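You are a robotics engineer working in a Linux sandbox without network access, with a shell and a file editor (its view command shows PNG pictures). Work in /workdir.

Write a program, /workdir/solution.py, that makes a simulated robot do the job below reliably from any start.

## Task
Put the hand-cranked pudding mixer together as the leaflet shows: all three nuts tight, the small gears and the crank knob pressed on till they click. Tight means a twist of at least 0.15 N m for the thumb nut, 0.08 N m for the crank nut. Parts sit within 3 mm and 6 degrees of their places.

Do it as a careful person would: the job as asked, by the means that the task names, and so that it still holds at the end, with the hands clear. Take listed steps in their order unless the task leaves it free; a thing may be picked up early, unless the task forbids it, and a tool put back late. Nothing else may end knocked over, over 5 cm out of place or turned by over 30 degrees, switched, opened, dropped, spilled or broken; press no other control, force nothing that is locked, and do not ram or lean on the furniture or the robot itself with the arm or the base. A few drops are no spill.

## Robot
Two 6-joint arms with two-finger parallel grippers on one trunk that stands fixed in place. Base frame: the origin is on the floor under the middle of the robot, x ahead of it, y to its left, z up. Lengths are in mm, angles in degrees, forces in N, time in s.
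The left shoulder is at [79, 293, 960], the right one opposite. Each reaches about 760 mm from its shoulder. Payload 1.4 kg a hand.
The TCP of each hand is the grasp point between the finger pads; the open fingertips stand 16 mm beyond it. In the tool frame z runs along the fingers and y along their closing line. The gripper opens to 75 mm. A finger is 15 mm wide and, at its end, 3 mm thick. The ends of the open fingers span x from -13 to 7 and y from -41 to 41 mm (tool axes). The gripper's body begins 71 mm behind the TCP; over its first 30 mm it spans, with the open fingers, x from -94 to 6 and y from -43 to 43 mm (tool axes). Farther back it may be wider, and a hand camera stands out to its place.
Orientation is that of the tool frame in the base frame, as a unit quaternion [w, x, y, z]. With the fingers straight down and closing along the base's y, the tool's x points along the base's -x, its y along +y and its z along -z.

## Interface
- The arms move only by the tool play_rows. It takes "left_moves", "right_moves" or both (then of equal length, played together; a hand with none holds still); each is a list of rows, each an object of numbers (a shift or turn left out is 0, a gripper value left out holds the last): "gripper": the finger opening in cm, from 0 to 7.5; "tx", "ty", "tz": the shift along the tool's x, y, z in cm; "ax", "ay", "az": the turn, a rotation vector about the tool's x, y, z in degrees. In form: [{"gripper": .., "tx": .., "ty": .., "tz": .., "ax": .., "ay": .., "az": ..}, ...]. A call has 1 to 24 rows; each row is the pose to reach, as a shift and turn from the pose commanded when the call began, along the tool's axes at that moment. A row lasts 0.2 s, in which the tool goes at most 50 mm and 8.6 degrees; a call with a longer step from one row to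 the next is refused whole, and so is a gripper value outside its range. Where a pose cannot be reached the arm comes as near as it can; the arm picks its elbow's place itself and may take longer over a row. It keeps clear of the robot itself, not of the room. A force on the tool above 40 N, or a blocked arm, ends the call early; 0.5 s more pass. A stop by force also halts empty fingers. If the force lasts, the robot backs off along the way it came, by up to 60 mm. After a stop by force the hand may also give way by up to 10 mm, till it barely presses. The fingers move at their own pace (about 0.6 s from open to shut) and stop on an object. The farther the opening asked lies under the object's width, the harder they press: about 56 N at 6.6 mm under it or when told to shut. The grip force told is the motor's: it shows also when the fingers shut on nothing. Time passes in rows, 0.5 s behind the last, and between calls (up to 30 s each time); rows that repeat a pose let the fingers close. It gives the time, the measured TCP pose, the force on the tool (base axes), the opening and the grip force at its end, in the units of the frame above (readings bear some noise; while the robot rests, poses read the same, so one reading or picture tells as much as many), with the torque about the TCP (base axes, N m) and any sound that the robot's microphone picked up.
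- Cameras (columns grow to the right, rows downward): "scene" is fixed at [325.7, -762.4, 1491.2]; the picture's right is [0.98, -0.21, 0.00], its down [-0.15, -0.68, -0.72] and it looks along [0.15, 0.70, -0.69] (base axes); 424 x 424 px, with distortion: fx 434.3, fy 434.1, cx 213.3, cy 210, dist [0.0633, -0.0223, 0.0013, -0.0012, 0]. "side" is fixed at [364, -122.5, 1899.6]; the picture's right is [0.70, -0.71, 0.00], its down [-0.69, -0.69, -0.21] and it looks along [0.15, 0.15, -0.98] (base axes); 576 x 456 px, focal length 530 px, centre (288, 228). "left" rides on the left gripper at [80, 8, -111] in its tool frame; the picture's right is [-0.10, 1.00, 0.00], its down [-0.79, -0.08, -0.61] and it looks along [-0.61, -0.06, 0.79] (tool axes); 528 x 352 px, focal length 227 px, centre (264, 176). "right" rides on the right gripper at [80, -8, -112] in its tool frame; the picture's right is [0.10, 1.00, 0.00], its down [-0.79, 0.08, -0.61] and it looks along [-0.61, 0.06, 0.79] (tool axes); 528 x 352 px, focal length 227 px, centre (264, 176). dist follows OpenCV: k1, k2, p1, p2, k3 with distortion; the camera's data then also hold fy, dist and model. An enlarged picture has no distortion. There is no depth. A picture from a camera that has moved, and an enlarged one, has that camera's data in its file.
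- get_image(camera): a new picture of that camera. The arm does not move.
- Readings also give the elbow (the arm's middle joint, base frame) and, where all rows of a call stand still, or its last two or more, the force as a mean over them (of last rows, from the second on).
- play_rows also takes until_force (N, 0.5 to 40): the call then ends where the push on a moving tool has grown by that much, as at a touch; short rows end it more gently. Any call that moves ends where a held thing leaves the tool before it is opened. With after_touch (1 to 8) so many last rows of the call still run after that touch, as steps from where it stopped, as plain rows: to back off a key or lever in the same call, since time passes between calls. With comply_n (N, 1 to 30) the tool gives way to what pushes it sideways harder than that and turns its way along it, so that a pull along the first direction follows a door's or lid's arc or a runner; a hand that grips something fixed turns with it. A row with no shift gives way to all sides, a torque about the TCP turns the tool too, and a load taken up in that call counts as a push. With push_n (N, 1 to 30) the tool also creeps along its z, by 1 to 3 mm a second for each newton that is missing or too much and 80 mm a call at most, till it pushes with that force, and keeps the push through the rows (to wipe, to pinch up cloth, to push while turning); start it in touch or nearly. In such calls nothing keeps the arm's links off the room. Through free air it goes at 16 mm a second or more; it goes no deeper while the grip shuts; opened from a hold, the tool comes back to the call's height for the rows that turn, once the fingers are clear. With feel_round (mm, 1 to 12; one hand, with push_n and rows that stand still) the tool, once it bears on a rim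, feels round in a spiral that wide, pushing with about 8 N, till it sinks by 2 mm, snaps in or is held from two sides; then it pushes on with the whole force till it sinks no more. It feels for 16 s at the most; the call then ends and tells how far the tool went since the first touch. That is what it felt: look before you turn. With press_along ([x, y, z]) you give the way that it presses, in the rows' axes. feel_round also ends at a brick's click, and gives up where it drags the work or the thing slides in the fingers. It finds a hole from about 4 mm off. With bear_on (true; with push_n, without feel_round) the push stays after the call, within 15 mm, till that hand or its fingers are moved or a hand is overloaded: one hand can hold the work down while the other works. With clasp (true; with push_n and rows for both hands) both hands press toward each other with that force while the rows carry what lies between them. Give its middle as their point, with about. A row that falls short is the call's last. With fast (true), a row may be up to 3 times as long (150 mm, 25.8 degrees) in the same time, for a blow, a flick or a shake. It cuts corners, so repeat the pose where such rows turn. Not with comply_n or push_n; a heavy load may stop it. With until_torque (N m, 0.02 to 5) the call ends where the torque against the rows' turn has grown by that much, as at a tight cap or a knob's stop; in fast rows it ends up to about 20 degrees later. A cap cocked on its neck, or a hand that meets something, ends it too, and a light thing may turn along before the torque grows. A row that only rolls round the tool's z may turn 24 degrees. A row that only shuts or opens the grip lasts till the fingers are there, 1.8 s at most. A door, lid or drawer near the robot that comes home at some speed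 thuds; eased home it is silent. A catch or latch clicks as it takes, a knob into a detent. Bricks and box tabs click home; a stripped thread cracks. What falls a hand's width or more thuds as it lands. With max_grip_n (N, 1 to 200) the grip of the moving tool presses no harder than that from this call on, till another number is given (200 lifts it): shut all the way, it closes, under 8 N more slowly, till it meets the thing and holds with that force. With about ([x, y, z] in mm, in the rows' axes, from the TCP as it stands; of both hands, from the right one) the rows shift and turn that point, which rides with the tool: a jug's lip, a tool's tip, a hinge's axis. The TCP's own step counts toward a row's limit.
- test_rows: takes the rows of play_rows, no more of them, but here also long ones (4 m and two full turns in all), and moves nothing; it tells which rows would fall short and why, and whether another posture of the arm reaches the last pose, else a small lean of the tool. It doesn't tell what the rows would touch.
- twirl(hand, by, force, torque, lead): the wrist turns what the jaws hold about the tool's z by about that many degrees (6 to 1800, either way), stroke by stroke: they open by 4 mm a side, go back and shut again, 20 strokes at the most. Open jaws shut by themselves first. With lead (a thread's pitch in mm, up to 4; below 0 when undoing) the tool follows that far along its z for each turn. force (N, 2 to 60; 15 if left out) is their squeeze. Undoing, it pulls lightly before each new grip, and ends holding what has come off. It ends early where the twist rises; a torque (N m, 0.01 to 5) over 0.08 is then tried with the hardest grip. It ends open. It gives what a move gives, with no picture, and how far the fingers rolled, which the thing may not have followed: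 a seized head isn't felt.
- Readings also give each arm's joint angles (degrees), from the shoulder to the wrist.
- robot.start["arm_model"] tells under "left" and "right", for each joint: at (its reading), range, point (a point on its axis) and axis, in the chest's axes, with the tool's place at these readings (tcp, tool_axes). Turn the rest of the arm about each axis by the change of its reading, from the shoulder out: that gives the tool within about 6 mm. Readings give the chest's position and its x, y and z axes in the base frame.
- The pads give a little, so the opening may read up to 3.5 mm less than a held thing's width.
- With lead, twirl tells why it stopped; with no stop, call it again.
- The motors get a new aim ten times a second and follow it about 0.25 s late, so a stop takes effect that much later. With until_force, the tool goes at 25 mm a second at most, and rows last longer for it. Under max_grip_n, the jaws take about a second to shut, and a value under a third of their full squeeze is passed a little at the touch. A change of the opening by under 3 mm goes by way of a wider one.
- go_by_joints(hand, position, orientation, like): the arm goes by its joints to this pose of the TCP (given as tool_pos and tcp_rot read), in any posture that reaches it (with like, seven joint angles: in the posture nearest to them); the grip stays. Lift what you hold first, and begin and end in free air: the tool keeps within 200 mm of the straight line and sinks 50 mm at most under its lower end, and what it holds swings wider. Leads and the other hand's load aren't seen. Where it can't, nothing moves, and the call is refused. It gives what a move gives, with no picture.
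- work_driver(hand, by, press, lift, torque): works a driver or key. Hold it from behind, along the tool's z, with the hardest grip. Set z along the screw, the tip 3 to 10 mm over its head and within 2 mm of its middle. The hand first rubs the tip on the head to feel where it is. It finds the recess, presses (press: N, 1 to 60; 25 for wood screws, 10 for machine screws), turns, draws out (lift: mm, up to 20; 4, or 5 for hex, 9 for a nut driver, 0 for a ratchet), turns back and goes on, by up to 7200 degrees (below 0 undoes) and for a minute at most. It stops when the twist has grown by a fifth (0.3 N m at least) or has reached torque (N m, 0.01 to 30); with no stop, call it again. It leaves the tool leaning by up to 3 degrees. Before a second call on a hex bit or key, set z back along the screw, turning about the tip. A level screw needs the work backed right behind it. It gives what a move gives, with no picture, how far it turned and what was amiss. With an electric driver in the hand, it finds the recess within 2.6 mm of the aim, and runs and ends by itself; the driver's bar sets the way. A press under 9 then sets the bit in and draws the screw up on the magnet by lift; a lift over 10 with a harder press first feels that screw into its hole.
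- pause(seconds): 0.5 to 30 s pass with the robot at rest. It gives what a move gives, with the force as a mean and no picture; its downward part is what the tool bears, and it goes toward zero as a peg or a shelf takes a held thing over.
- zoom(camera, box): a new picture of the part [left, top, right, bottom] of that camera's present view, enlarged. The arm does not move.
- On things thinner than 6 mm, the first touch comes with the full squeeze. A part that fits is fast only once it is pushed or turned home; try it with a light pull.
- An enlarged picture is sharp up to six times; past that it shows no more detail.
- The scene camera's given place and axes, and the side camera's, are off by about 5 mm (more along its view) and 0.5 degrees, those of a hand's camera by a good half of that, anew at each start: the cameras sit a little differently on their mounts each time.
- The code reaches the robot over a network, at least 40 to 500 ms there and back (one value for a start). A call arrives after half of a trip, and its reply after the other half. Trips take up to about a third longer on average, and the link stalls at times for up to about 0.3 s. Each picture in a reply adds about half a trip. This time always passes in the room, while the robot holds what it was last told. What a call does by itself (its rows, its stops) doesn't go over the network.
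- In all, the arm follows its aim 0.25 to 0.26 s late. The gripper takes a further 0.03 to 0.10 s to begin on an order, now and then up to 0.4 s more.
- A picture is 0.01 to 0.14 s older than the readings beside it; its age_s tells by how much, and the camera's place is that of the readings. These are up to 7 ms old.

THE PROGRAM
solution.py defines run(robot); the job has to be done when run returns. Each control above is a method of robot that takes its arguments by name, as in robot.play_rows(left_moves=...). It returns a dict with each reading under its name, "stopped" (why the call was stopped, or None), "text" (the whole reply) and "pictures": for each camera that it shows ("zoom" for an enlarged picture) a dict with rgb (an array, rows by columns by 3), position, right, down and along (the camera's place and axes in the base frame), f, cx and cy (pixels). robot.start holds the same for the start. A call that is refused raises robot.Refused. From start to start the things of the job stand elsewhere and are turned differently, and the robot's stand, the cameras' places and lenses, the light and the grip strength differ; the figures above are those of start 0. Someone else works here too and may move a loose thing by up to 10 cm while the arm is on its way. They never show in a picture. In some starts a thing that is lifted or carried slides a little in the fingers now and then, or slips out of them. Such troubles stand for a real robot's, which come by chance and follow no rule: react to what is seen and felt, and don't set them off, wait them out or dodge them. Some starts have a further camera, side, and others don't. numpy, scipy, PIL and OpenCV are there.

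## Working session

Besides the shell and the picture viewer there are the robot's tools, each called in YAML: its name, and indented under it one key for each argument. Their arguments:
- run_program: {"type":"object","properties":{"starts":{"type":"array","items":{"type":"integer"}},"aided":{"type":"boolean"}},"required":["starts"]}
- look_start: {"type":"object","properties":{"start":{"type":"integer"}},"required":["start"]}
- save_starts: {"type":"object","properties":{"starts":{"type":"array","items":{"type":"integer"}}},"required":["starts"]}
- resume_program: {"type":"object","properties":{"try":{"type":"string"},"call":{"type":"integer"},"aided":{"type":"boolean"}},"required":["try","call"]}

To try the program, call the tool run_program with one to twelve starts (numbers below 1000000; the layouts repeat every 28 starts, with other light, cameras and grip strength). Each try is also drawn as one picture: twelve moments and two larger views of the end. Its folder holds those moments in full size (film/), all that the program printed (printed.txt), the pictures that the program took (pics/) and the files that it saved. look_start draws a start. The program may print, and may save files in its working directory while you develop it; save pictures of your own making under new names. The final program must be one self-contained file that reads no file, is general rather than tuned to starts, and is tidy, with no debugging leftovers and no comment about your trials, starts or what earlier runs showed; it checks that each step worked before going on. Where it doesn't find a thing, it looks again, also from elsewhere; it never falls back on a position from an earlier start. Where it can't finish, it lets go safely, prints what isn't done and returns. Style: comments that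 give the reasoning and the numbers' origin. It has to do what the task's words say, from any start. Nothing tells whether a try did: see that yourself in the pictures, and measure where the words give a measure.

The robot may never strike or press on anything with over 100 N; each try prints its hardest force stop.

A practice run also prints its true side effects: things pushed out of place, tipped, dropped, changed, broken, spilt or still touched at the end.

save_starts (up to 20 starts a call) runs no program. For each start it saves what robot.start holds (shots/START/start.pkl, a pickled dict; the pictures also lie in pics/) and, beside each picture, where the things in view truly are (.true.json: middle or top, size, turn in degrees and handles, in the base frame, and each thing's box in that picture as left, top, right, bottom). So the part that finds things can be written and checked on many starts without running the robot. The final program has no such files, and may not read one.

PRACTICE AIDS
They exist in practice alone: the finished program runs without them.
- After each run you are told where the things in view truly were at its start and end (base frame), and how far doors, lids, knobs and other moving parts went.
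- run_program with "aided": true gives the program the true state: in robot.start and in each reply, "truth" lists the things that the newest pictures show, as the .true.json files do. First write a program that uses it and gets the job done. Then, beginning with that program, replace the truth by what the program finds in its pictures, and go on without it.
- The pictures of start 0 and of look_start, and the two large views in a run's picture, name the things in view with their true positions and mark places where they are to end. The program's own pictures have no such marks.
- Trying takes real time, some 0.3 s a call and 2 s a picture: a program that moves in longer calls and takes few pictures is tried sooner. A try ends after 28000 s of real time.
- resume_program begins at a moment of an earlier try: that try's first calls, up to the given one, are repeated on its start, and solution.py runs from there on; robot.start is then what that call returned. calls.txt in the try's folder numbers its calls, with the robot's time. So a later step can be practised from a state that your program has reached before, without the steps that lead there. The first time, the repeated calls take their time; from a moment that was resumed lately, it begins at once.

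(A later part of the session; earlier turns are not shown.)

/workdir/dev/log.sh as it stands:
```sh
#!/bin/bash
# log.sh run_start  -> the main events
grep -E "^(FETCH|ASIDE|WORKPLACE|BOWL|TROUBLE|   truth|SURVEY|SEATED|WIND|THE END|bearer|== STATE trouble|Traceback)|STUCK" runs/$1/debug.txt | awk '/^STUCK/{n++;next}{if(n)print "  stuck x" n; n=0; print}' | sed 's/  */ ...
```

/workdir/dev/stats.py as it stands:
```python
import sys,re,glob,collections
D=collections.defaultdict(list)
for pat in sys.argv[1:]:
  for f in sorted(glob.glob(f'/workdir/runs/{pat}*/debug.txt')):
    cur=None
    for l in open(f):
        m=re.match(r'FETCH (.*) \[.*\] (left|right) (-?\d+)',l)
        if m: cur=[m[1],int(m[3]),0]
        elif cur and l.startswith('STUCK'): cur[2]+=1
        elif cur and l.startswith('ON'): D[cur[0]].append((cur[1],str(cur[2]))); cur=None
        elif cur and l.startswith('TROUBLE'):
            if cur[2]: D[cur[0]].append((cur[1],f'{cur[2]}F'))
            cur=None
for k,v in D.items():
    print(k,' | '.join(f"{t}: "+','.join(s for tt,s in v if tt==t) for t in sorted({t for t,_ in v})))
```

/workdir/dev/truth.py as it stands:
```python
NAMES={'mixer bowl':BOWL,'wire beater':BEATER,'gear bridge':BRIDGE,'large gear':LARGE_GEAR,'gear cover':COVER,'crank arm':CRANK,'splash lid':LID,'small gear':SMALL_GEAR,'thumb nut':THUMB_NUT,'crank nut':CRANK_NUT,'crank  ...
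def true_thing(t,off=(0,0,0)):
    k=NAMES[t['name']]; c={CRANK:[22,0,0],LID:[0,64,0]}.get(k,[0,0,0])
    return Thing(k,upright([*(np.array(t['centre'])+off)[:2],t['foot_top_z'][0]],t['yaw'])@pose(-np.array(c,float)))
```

```bash
cd /workdir; awk '{if($2>m)m=$2}END{print "max mem",m}' /tmp/mem.txt; tail -3 /tmp/mem.txt; python3 dev/stats.py 038; dev/log.sh 038_start35 200 | tail -32; echo; dev/log.sh 038_start41 220
```

```text
max mem 2149
06:09:18 798 0.19
06:10:18 602 0.10
06:11:18 387 0.07
beater 0: 0,0,0,0 | 20: 0,0,0,0,0,0 | 30: 0,0 | 38: 0 | 45: 0,0
bridge 0: 0,0,0,0,0,0,0
thumb nut 0: 1,0,0,0,0,0,0,0,0,0,0 | 30: 0,0 | 38: 0
small gear 0: 0,0,0,1,0,2,0,5,0 | 20: 0,0 | 30: 0 | 38: 1,0
large gear 0: 0,0,0,0 | 20: 0 | 30: 0 | 38: 0
cover 0: 2 | 20: 0,0,0 | 30: 0,0 | 45: 0
crank arm 0: 0,1,1,9F,1,4 | 20: 0
crank nut 0: 0,0,0,0 | 38: 3 | 45: 0
crank knob 0: 0,0,0 | 38: 0 | 45: 0 | 56: 1
splash lid 0: 0,0,0,0,0,0 | 10: 0 | 20: 1,0,0 | 30: 0
FETCH splash lid [399. -266. 726.] right 20 6.7 4.7
TROUBLE the right arm can't reach [523. -15. 884.]
== STATE trouble2 call 1052 t 3209
 truth: mixer bowl [465.0, -10.0, 776.0] y-93.0 t0; splash lid [401.0, -8.0, 818.0] y87.0 t0; splash lid [534.0, -15.0, 856.0] y-92.0 t10
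FETCH splash lid [512. -240. 725.] right 20 4.6 4.4
TROUBLE the right arm can't reach [524. -17. 881.]
== STATE trouble3 call 1077 t 3242
 truth: mixer bowl [465.0, -10.0, 776.0] y-93.0 t0; splash lid [401.0, -8.0, 818.0] y87.0 t0; splash lid [483.0, -295.0, 748.0] y150.0 t0
FETCH splash lid [397. -259. 724.] right 20 5.1 4.7
TROUBLE the right arm can't reach [525. -18. 882.]
== STATE trouble4 call 1098 t 3266
 truth: mixer bowl [465.0, -10.0, 776.0] y-93.0 t0; splash lid [401.0, -8.0, 818.0] y87.0 t0; splash lid [463.0, -258.0, 748.0] y-90.0 t0
FETCH splash lid [512. -243. 725.] right 38 4.8 4.6
TROUBLE the right arm was stopped: a row fell short
== STATE trouble5 call 1126 t 3299
 truth: mixer bowl [465.0, -10.0, 776.0] y-93.0 t0; splash lid [401.0, -8.0, 818.0] y87.0 t0; splash lid [530.0, -15.0, 859.0] y-92.0 t0
FETCH splash lid [516. -228. 724.] right 38 5.0 4.4
TROUBLE the right arm can't reach [527. -20. 876.]
== STATE trouble6 call 1155 t 3335
 truth: mixer bowl [465.0, -10.0, 776.0] y-93.0 t0; splash lid [401.0, -8.0, 818.0] y87.0 t0; splash lid [531.0, -15.0, 858.0] y-92.0 t1
FETCH splash lid [514. -244. 724.] right 20 6.6 4.4
TROUBLE the right arm can't reach [524. -18. 882.]
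== STATE trouble7 call 1178 t 3360
 truth: mixer bowl [465.0, -10.0, 776.0] y-93.0 t0; splash lid [401.0, -8.0, 818.0] y87.0 t0; splash lid [485.0, -297.0, 749.0] y150.0 t0
FETCH splash lid [396. -259. 724.] right 20 7.2 4.7
TROUBLE the right arm can't reach [525. -18. 883.]
== STATE trouble8 call 1199 t 3382
 truth: mixer bowl [465.0, -10.0, 776.0] y-93.0 t0; splash lid [401.0, -8.0, 818.0] y87.0 t0; splash lid [461.0, -257.0, 751.0] y-89.0 t0
TROUBLE the right arm was stopped on its way: stopped in row 17 (right hand): the held thing left the tool; the commanded pose is now the measured one
== STATE trouble9 call 1204 t 3388
 truth: mixer bowl [465.0, -10.0, 776.0] y-93.0 t0; splash lid [401.0, -8.0, 818.0] y87.0 t0; splash lid [462.0, -292.0, 742.0] y-176.0 t4
THE END ['splash lid']

SURVEY off: ['splash lid (5, 1)', 'splash lid (5, 1)', 'bridge (5, 1)'] missing []
WORKPLACE 4.7 [598. 12. 720.] [428. 57. 720.] 72 ['large gear', 'crank knob', 'small gear']
ASIDE small gear [382. -85. 720.] left 0 0 1.5 [400. 540. 720.] 31
ASIDE crank knob [414. 130. 720.] left 0 0 1.3 [500. 240. 724.] 30
ASIDE large gear [423. -13. 720.] left 0 0 2.8 [360. 500. 720.] 74
BOWL [9.98 -2.11 0.44 -0.04 -0.04 1.31]
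FETCH beater [644. -369. 724.] right 30 2.5 0.2
TROUBLE the bowl is not where it was
== STATE trouble1 call 196 t 778
 truth: mixer bowl [417.0, 85.0, 776.0] y-116.0 t0; wire beater [624.0, -183.0, 776.0] y81.0 t0; wire beater [408.0, 16.0, 868.0] y88.0 t1
WORKPLACE 1.3 [434. 89. 720.] [424. 59. 720.] 64 []
BOWL [5.79 8.8 0.83 -0.02 -0.04 -1.92]
FETCH beater [419. -381. 723.] right 20 1.7 0.0
SEATED beater 0.8 [1.09 -0.24 -0.68 0.02 -0.31 0.22] true [-0.2 0.2 0.] y0 t0
FETCH beater [644. -179. 724.] right 30 2.5 0.1
TROUBLE the right arm was stopped on its way: stopped in row 18 (right hand): the held thing left the tool; the commanded pose is now the measured one
== STATE trouble2 call 274 t 973
 truth: mixer bowl [413.0, 64.0, 776.0] y-118.0 t0; wire beater [381.0, 11.0, 805.0] y-143.0 t102; wire beater [395.0, 33.0, 779.0] y92.0 t2
SURVEY off: ['bowl (0, -24)', 'tray (176, 1)', 'tray (178, 0)', 'splash lid (89, 1)', 'cover (177, 0)', 'splash lid (173, 1)', 'bridge (173, 1)', 'thumb nut (83, 0)', 'thumb nut (177, 0)', 'crank nut (175, 0)', 'beater (
SURVEY off: ['bowl (0, -24)', 'tray (176, 1)', 'tray (178, 0)', 'splash lid (89, 1)', 'cover (177, 0)', 'splash lid (173, 1)', 'bridge (173, 1)', 'thumb nut (83, 0)', 'thumb nut (177, 0)', 'crank nut (175, 0)', 'beater (
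THE END ['beater', 'bridge', 'thumb nut', 'small gear', 'large gear', 'cover', 'crank arm', 'crank nut', 'crank knob', 'splash lid']
```

```bash
cd /workdir; awk '/^FETCH crank arm/{p=1} p' runs/038_start37/debug.txt | grep -vE "^(look|down|shut|held|  seen|mixer)" | sed 's/  */ /g;s/\[ /[/g' | cut -c1-170 | head -75
```

```text
FETCH crank arm [277. 79. 720.] left 0 3.6 0.4
align [0.56 0.46 1.03 0.58 0.02 -0.16] [-1.29 -1.29 -3.07 0.3 -0.22 -0.11]
align [1.68 2.5 -1.33 -0.56 0.33 -0.68] [-0.35 -0.94 -3.67 0.36 -0.16 -0.28]
align [-0.34 0.91 -0.27 -0.34 0.23 -0.44] [0.07 -1.02 -3.52 0.28 -0.13 -0.47]
HOOK 120 0
 at [0.32 0.79 9.5 -1.07 -0.14 -0.41] F [1.3 -1.9 11.9] true [2.4 -0.2 9. ] y0 t0
STUCK 0 [0. 0.] [0.32 0.79]
align [-0.36 0.3 -2.94 -0.26 -0.1 -0.54] [0.44 -1.03 -4.23 0.33 -0.31 -0.42]
HOOK 60 0
 at [2.01 0.58 9.57 -0.64 -0.2 0.01] F [1.3 -3.3 8.6] true [4.3 0.5 9. ] y0 t1
STUCK 1 [-0.25 -0.5 ] [2.01 0.58]
align [-0.1 3.33 -2.17 -0.65 0.72 -0.35] [0.28 -1.25 -4.49 0.2 -0.1 -0.44]
HOOK 120 0
 at [1.1 -1.1 9.49 -1.05 0.03 -0.32] F [2. -1.9 9.3] true [2.8 -1.1 9. ] y0 t0
STUCK 2 [-0.75 0. ] [1.1 -1.1]
align [-1.1 0.33 -0.61 -0.74 0.1 -0.49] [0.16 -1.32 -4.59 0.18 -0.27 -0.37]
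HOOK 60 0
 at [2.48 0.18 10.03 -0.33 -0.96 -0.03] F [2.3 -3.5 6.6] true [4.3 0.5 10. ] y0 t1
STUCK 3 [-0.5 1. ] [2.48 0.18]
align [-0.48 2.93 -2.14 -0.42 0.75 -0.71] [0.1 -1.42 -4.71 0.18 -0.08 -0.5 ]
HOOK 120 0
 at [1.88 -1.32 9.83 -0.91 -0.28 -0.24] F [1.5 -3.1 8.2] true [4.1 -1.7 9. ] y0 t1
STUCK 4 [-0.5 -1.25] [1.88 -1.32]
align [-0.59 0.74 -1.07 0.27 2.95 -0.19] [0.75 -1.42 -4.32 0.19 -0.36 -0.38]
HOOK 60 0
 at [2.31 0.81 8.47 0.08 0.38 -0.47] F [2.3 -3.4 8.3] true [5.3 1.3 10. ] y-1 t2
STUCK 5 [-1.75 0.25] [2.31 0.81]
align [-0.34 2.57 -1.13 -1.64 -2.93 -1.19] [0.45 -1.47 -4.9 0.07 -0.21 -0.46]
HOOK 120 0
 at [3.56 -0.24 9.62 -0.27 -0.85 -0.55] F [-3.2 1.4 5. ] true [6. -0.9 10. ] y0 t1
STUCK 6 [0.25 1.5 ] [3.56 -0.24]
align [1. -0.89 -1.42 -0.64 0.8 0.18] [1.07 -1.09 -4.36 0.13 -0.34 -0.29]
HOOK 60 0
 at [3.17 1. 9.57 -1.92 -1.13 -2.25] F [1.3 -3.8 8.5] true [5.2 1.6 10. ] y-9 t1
STUCK 7 [-0.5 -1.5] [3.17 1. ]
align [0.1 3.84 0.78 1.21 -0.68 -3.8 ] [1.07 -1.5 -4.13 0.01 -0.34 -0.37]
HOOK 120 0
 at [2.35 1.74 10.29 1.66 -0.77 -2.3 ] F [-2.1 0.6 8.9] true [3.3 2.2 9. ] y-3 t1
STUCK 8 [-1.25 1.5 ] [2.35 1.74]
TROUBLE the crank arm does not go on
== STATE trouble2 call 828 t 2766
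 truth: mixer bowl [437.0, 72.0, 776.0] y-111.0 t0; crank arm [450.0, 91.0, 863.0] y52.0 t2
TROUBLE there is no place to put the crank arm
== STATE trouble3 call 835 t 2779
 truth: mixer bowl [437.0, 72.0, 776.0] y-111.0 t0; crank arm [451.0, 94.0, 859.0] y46.0 t18
== STATE surveyed call 1043 t 3022
SURVEY off: ['bowl (0, -21)', 'tray (125, 0)', 'tray (134, -1)', 'splash lid (65, 0)', 'splash lid (135, 0)', 'cover (131, 0)', 'bridge (128, -2)', 'beater (85, -28)', 't
== STATE surveyed call 1234 t 3226
SURVEY off: ['bowl (0, -22)', 'tray (127, 0)', 'tray (135, -1)', 'splash lid (67, 0)', 'splash lid (136, 0)', 'cover (131, -1)', 'bridge (128, -3)', 'beater (85, -29)', '
THE END ['crank arm', 'crank nut', 'crank knob', 'splash lid']
FINAL beater [0.4 0.4 0. ] y180 t0
FINAL beater [0.5 0. -0. ] y90 t0
FINAL bridge [-0.4 0.9 0. ] y179 t0
FINAL thumb nut [0.1 0.4 -0.8] y110 t0
FINAL thumb nut [0.4 0.9 -0.5] y10 t0
FINAL small gear [0.5 0. 0.5] y-30 t0
FINAL small gear [0.4 0.4 0.5] y-180 t0
FINAL large gear [0.6 1.3 0. ] y-53 t0
FINAL cover [0.6 1.3 -0.5] y179 t0
```

```bash
cd /workdir; awk '{print $3}' /tmp/mem.txt | tr '\n' ' '; echo; grep -nE "^(bearer|SEATED large|SEATED cover|FETCH crank arm|ON crank arm|== STATE cover)" runs/038_start*/debug.txt | sed 's/  */ /g;s/\[ /[/g; s/runs.038_//; s/.debug.txt//' | cut -c1-150; cat dev/pics.py
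```

```text
1.44 0.53 0.19 0.24 0.40 0.40 0.41 2.02 4.46 6.41 7.38 6.58 2.96 1.26 0.71 0.34 0.48 0.27 0.24 0.13 0.33 0.25 0.18 0.13 0.20 0.23 0.12 0.12 0.20 0.24 0.20 0.18 0.07 0.10 0.07 0.14 0.05 0.10 0.08 0.08 0.37 0.17 0.06 0.02 0.24 0.58 0.47 0.28 0.17 0.21 0.18 0.25 0.09 0.14 0.36 0.50 0.45 0.34 0.25 0.19 0.10 0.07 0.02 
start28:434:SEATED large gear 0.7 [0.5 -0.55 -0.61 -0.29 -0.48 0.29] true [-0.9 -0.5 0. ] y0 t0
start28:459:SEATED cover 0.66 [1.9 0.36 -0.09 -0.59 0.18 0.94] true [-0.9 -0.5 -0.5] y0 t0
start28:460:== STATE cover0 call 872 t 2548
start28:462:bearer 0.73 [0.18 -0.01 0.21 0.06 -0.09 0.58]
start28:471:FETCH crank arm [381. -22. 719.] left 0 1.0 0.4
start28:493:ON crank arm 0
start28:572:bearer 0.62 [0.05 0.49 0.28 0.16 2.46 -0.13]
start28:598:bearer 0.66 [-0.32 0.05 0.59 -0.11 2.41 0.52]
start28:660:bearer 0.59 [-0.41 0.27 1.6 -0.98 0.56 2.99]
start28:664:bearer 0.67 [-0.43 0.46 0.98 -0.07 2.33 -4.49]
start32:381:SEATED large gear 0.66 [-0.11 0.76 -0.91 -0.09 -0.03 0.18] true [0. 0. 0.] y-60 t0
start32:428:SEATED cover 0.82 [-0.41 0.19 -0.67 -0.28 0.62 0.1 ] true [0. 0. -0.5] y-180 t0
start32:429:== STATE cover0 call 689 t 2419
start32:431:bearer 0.63 [-0.72 -0.04 1.1 0.49 0.05 -3.12]
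start32:432:FETCH crank arm [386. -481. 724.] right 0 0.7 0.4
start32:463:ON crank arm 1
start32:575:bearer 0.58 [1.34 -0.03 -0.4 0.58 0.16 0.46]
start32:583:bearer 0.6 [1.94 0.36 -2.95 0.3 1.76 -1.11]
start32:611:bearer 0.6 [1.66 0.09 -1.2 0.23 0.43 3.53]
start32:685:bearer 0.56 [1.68 -0.2 -1.28 -0.24 0.82 -0.34]
start34:420:SEATED large gear 0.55 [0.39 0.07 -1.1 0.34 -0. -0.38] true [-0. -0. 0.] y135 t0
start34:445:SEATED cover 0.87 [1.26 -0.21 -0.47 -0.11 -0.04 -0.44] true [1.3 -0.6 -0.5] y180 t0
start34:446:== STATE cover0 call 737 t 2611
start34:448:bearer 0.74 [-0.71 0.3 0.51 0.12 -0.12 15.04]
start34:457:FETCH crank arm [415. 262. 725.] left 0 0.6 0.2
start34:487:ON crank arm 1
start34:568:bearer 0.75 [1.33 -0.81 -0.96 1.66 0.64 -0.08]
start34:594:bearer 0.75 [1.15 -1.04 -0.74 0.74 -0. 1.24]
start34:598:bearer 0.67 [0.22 -0.23 0.04 0.77 0.51 -16.12]
start34:651:bearer 0.68 [0.35 -0.48 -0.25 0.91 0.74 0.22]
start35:429:SEATED large gear 0.75 [-0.2 -0.54 -0.11 0.28 0.18 -0.23] true [-1.1 0.9 0. ] y120 t0
start35:454:SEATED cover 0.89 [0.58 0.27 -0.4 -0.05 -0.09 -0.37] true [-0.1 1. -0.5] y-180 t0
start35:455:== STATE cover0 call 754 t 2528
start35:457:bearer 0.76 [-0.24 -0.67 0.42 -0.06 0.09 -0.03]
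start35:458:FETCH crank arm [599. -318. 724.] right 20 2.4 0.6
start35:480:ON crank arm 0
start35:583:bearer 0.73 [0.81 0.48 -0.59 1.87 1.38 0.44]
start35:610:bearer 0.69 [1.14 0.83 -0.82 0.88 0.47 -0.3 ]
start37:401:SEATED large gear 0.58 [-0.25 -0.58 -1.24 0.33 -0.1 -0.21] true [-0. 0. 0.] y-76 t0
start37:426:SEATED cover 0.79 [1.22 -0.53 -0.68 -0.04 -0.02 -0.19] true [0.4 -0.9 -0.5] y179 t0
start37:427:== STATE cover0 call 713 t 2429
start37:429:bearer 0.66 [-0.75 0.36 0.71 0.25 0.06 -14.27]
start37:430:FETCH crank arm [277. 79. 720.] left 0 3.6 0.4
start42:456:SEATED large gear 0.76 [-0.47 0.11 -0.85 0.49 -0.12 0.29] true [-0.2 1. 0. ] y-120 t0
start42:481:SEATED cover 0.86 [-0.31 0.43 -0.59 -0.13 -0.23 -0.18] true [-1.2 0.7 -0.5] y180 t0
start42:482:== STATE cover0 call 778 t 2615
start42:484:bearer 0.84 [-0.75 0.08 0.56 -0.21 0.44 -0.06]
start42:493:FETCH crank arm [333. 101. 721.] left 0 1.1 0.3
start42:523:ON crank arm 1
start42:602:bearer 0.67 [1.37 -0.26 -0.32 -1. 0.91 1.41]
start42:643:bearer 0.69 [0.06 0.47 1.47 -0.44 0.41 1.32]
start42:647:bearer 0.61 [0.43 0.35 0.46 -0.15 1.83 -2.81]
start42:709:bearer 0.69 [0.37 0.47 1.28 -0.48 0.94 2.44]
start42:713:bearer 0.69 [0.13 0.38 1.43 -0.69 0.7 -0.28]
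start42:717:bearer 0.7 [-0.01 0.42 1.55 -0.35 0.66 1.68]
start42:721:bearer 0.72 [0.05 0.44 1.72 -0.41 0.68 -0.32]
start42:725:bearer 0.71 [0.1 0.17 1.62 -0.52 0.6 -0.77]
start42:729:bearer 0.71 [0.28 0.48 1.46 -0.45 0.63 -0.12]
start42:733:bearer 0.71 [0.09 0.47 1.34 -0.42 0.67 -0.39]
start42:737:bearer 0.69 [-0.07 0.44 1.45 -0.64 0.61 -0.41]
start44:407:SEATED large gear 0.77 [-0.3 -0.51 -1.14 0.07 -0.19 0.2 ] true [0. 0. -0.] y-120 t0
start44:432:SEATED cover 0.87 [1.28 -0.22 -0.32 -0.14 -0.01 -0.38] true [1. 0. -0.5] y-180 t0
start44:433:== STATE cover0 call 721 t 2216
start44:435:bearer 0.73 [-0.42 0.33 0.64 0.21 -0.02 0.16]
start44:444:FETCH crank arm [418. 263. 726.] left 0 0.3 0.2
start44:498:ON crank arm 4
start44:594:bearer 0.75 [1.4 -1.19 -0.71 0.76 -0.09 -0.31]
start44:625:bearer 0.74 [1.03 -0.5 -0.51 0.46 -0.05 -1.66]
start44:692:bearer 0.73 [1.19 -0.67 -0.35 0.79 0.12 -0.99]
start44:696:bearer 0.76 [1.57 -1.19 -0.75 0.59 -0.23 2.6 ]
exec(open('/workdir/dev/orb.py').read())
KK={k.name:k for k in PARTS+(BOWL,TRAY,TUBE)}
def load(path):
    d=json.load(open(path+'.json')); d['rgb']=np.array(Image.open(path+'.png').convert('RGB')); return View(d)
exec(open('/workdir/dev/tap.py').read().split('def debug')[0]); exec(open('/workdir/dev/truth.py').read()); exec(open('/workdir/dev/state.py').read())
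def world(path,start=0,cls=Fitter):
    st=pickle.load(open(path,'rb')); r=type('R',(),{})(); r.start=pickle.load(open(f'/workdir/shots/{start}/start.pkl','rb')); r.start.update(st['start']); r.seen=[]
    return load_state(cls(r),st)
def view_of(a,path,opening):
    v=load(path); a.read=v.told@inv(a.told_mount); a.opening=opening; v.T=a.T@a.mount; v.cover=a.cover(); return v
def debug(*a): print(*a)
def pics_upto(d,calls):
    fs=[f[:-5] for f in sorted(glob.glob(d+'/pics/*.json'),key=lambda f:int(f.split('/')[-1].split('_')[0])) if '.true' not in f and '/000_' not in f]
    ns=[int(l.split()[0]) for l in open(d+'/calls.txt') if l.split() and l.split()[-1] in('get_image','zoom')]
    ns=ns[len(ns)-len(fs):]
    return [f for f,k in zip(fs,ns) if k<=calls]
def at_state(run,tag,n=2,back=0):
    d=f'/workdir/runs/{run}'; L=world(f'{d}/state_{tag}.pkl'); fs=pics_upto(d,pickle.load(open(f'{d}/state_{tag}.pkl','rb'))['calls'])
    a=L.busy; fs=fs[len(fs)-n-back:len(fs)-back]
    return L,a,[view_of(a,f,a.opening) for f in fs]
def overlay(L,a,v,up=1,gain=1,extra=()):
    items=[(L.mixer(),L.bowl.T)]+([(a.held.shape,v.T@inv(a.mount)@a.hold)] if a.held else [])+list(extra)
    v=copy.copy(v); v.cover=v.cover[:1]
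    return draw(v,items,up,gain=gain)
```

View /workdir/runs/038_start41/film.png

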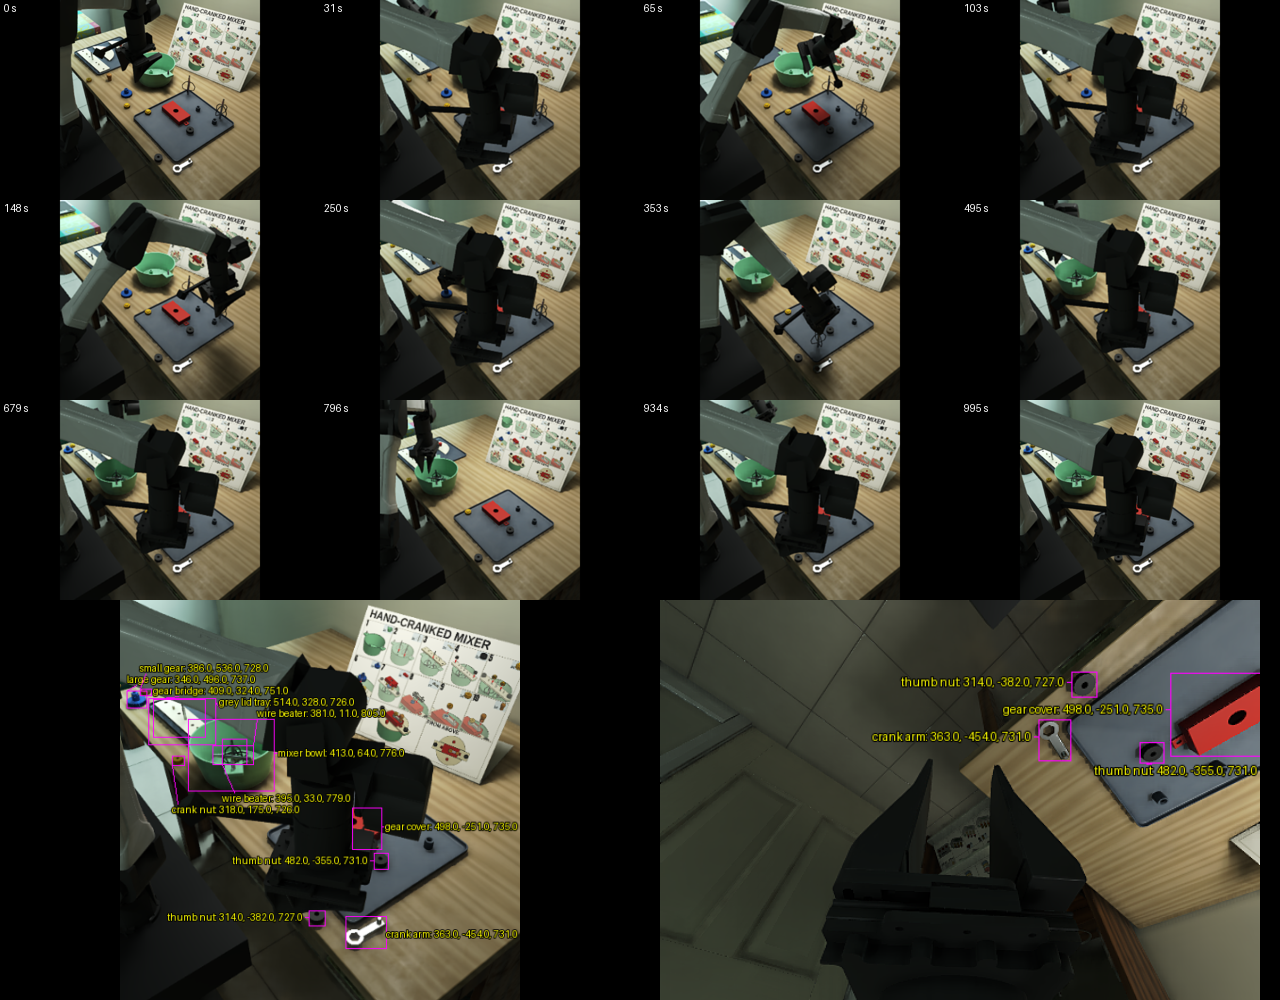

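```bash
cd /workdir; grep -H -B3 -A3 "held thing left" runs/0*/debug.txt | grep -E "TROUBLE|truth" | sed 's/  */ /g;s/\[ /[/g; s/runs.//; s/.debug.txt//; s/; the commanded pose is now the measured one//; s/mixer bowl/bowl/' | cut -c1-220; grep -c "^shut" runs/03[4-8]*/debug.txt | tr '\n' ' ' | sed 's/runs.//g; s/.debug.txt//g'; grep -h "^held" runs/038*/debug.txt | sed 's/\[/ /; s/\]/ /' | awk '{d=sqrt($3*$3+$4*$4+$5*$5); r=sqrt($6*$6+$7*$7+$8*$8); if(d>4||r>5) print}'
```

```text
034_start2:TROUBLE the left arm was stopped on its way: stopped in row 8 (left hand): the held thing left the tool
034_start2- truth: bowl [438.0, 43.0, 776.0] y-97.0 t0; crank nut [287.0, 179.0, 726.0] y163.0 t180
035_start4:TROUBLE the right arm was stopped on its way: stopped in row 9 (right hand): the held thing left the tool
035_start4- truth: bowl [412.0, -170.0, 776.0] y-47.0 t0; gear bridge [377.0, 75.0, 751.0] y83.0 t0
036_start1:TROUBLE the left arm was stopped on its way: stopped in row 8 (left hand): the held thing left the tool
036_start1- truth: bowl [583.0, 82.0, 776.0] y90.0 t0; gear cover [439.0, 118.0, 731.0] y-61.0 t0
037_start3:TROUBLE the right arm was stopped on its way: stopped in row 10 (right hand): the held thing left the tool
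037_start3- truth: bowl [427.0, 54.0, 776.0] y-95.0 t0; crank arm [461.0, -245.0, 736.0] y-107.0 t90
038_start35- truth: bowl [465.0, -10.0, 776.0] y-93.0 t0; splash lid [401.0, -8.0, 818.0] y87.0 t0; splash lid [461.0, -257.0, 751.0] y-89.0 t0
038_start35:TROUBLE the right arm was stopped on its way: stopped in row 17 (right hand): the held thing left the tool
038_start35- truth: bowl [465.0, -10.0, 776.0] y-93.0 t0; splash lid [401.0, -8.0, 818.0] y87.0 t0; splash lid [462.0, -292.0, 742.0] y-176.0 t4
038_start41:TROUBLE the right arm was stopped on its way: stopped in row 18 (right hand): the held thing left the tool
038_start41- truth: bowl [413.0, 64.0, 776.0] y-118.0 t0; wire beater [381.0, 11.0, 805.0] y-143.0 t102; wire beater [395.0, 33.0, 779.0] y92.0 t2
034_start11:26 034_start2:15 034_start5:12 034_start8:30 035_start1:7 035_start10:9 035_start4:6 035_start7:9 036_start0:0 036_start1:17 036_start12:19 036_start13:3 036_start14:3 036_start16:0 036_start18:0 036_start19:0 036_start3:17 036_start4:0 036_start6:3 036_start9:7 037_start10:5 037_start15:4 037_start2:5 037_start3:7 038_start28:21 038_start32:16 038_start34:19 038_start35:25 038_start37:13 038_start41:6 038_start42:19 038_start44:20 held 0.72  -8.8  -0.1  -0.89 -0.93 -1.27 -0.58  26.7
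held 0.3  -0.21 -0.37  3.71  2.71  3.47 -3.73  25.6
held 0.53   0.67  0.49 -3.99 -1.7   0.17  0.66  18.0
held 0.68   0.03 -0.51  4.83  2.35 -0.35 -1.54  18.0
held 0.78  10.36 -0.39 20.78  0.28  1.09 -0.03  4.6
held 0.7   1.86 -1.22 15.13  0.19 -9.88 -1.33  18.2
```

```bash
cd /workdir; ls; wc -l src/*.py dev/*.py; cat /tmp/sub.py
```

```text
dev
pics
runs
shots
solution.py
src
start0
    88 src/10_math.py
   167 src/20_shape.py
    51 src/25_hand.py
   231 src/27_parts.py
   255 src/30_view.py
    79 src/40_kin.py
   254 src/50_arm.py
   131 src/60_room.py
   169 src/65_plan.py
   130 src/68_detect.py
   327 src/70_sight.py
   325 src/80_hands.py
   426 src/85_mixer.py
    20 src/90_run.py
    14 dev/armfit.py
    78 dev/ba.py
    54 dev/base0.py
    10 dev/build.py
    12 dev/collect.py
    11 dev/det.py
    75 dev/dry.py
    16 dev/e1.py
    17 dev/e2.py
    32 dev/e3.py
    14 dev/e4.py
    21 dev/e5.py
    31 dev/e6.py
    31 dev/e7.py
    12 dev/finger0.py
    20 dev/fitpart.py
    20 dev/kin0.py
    25 dev/layouts.py
    20 dev/lib.py
    16 dev/lint.py
    13 dev/mont.py
    12 dev/offline.py
    29 dev/orb.py
    24 dev/pics.py
    33 dev/probe1.py
    18 dev/shapes0.py
    61 dev/shapes1.py
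    64 dev/state.py
    15 dev/stats.py
    32 dev/surv.py
    28 dev/tap.py
     4 dev/truth.py
    29 dev/x1.py
     6 dev/x2.py
    39 dev/x3.py
  3589 total
def sub(p,*pairs):
    p='/workdir/'+p
    s=open(p).read()
    for a,b in pairs:
        assert s.count(a)==1,(p,a,s.count(a))
        s=s.replace(a,b)
    open(p,'w').write(s)
def cut(p,a,b,new):
    p='/workdir/'+p
    s=open(p).read(); assert s.count(a)==1,(p,a,s.count(a)); i=s.index(a); j=s.index(b,i+1) if b else len(s)
    open(p,'w').write(s[:i]+new+s[j:])
```

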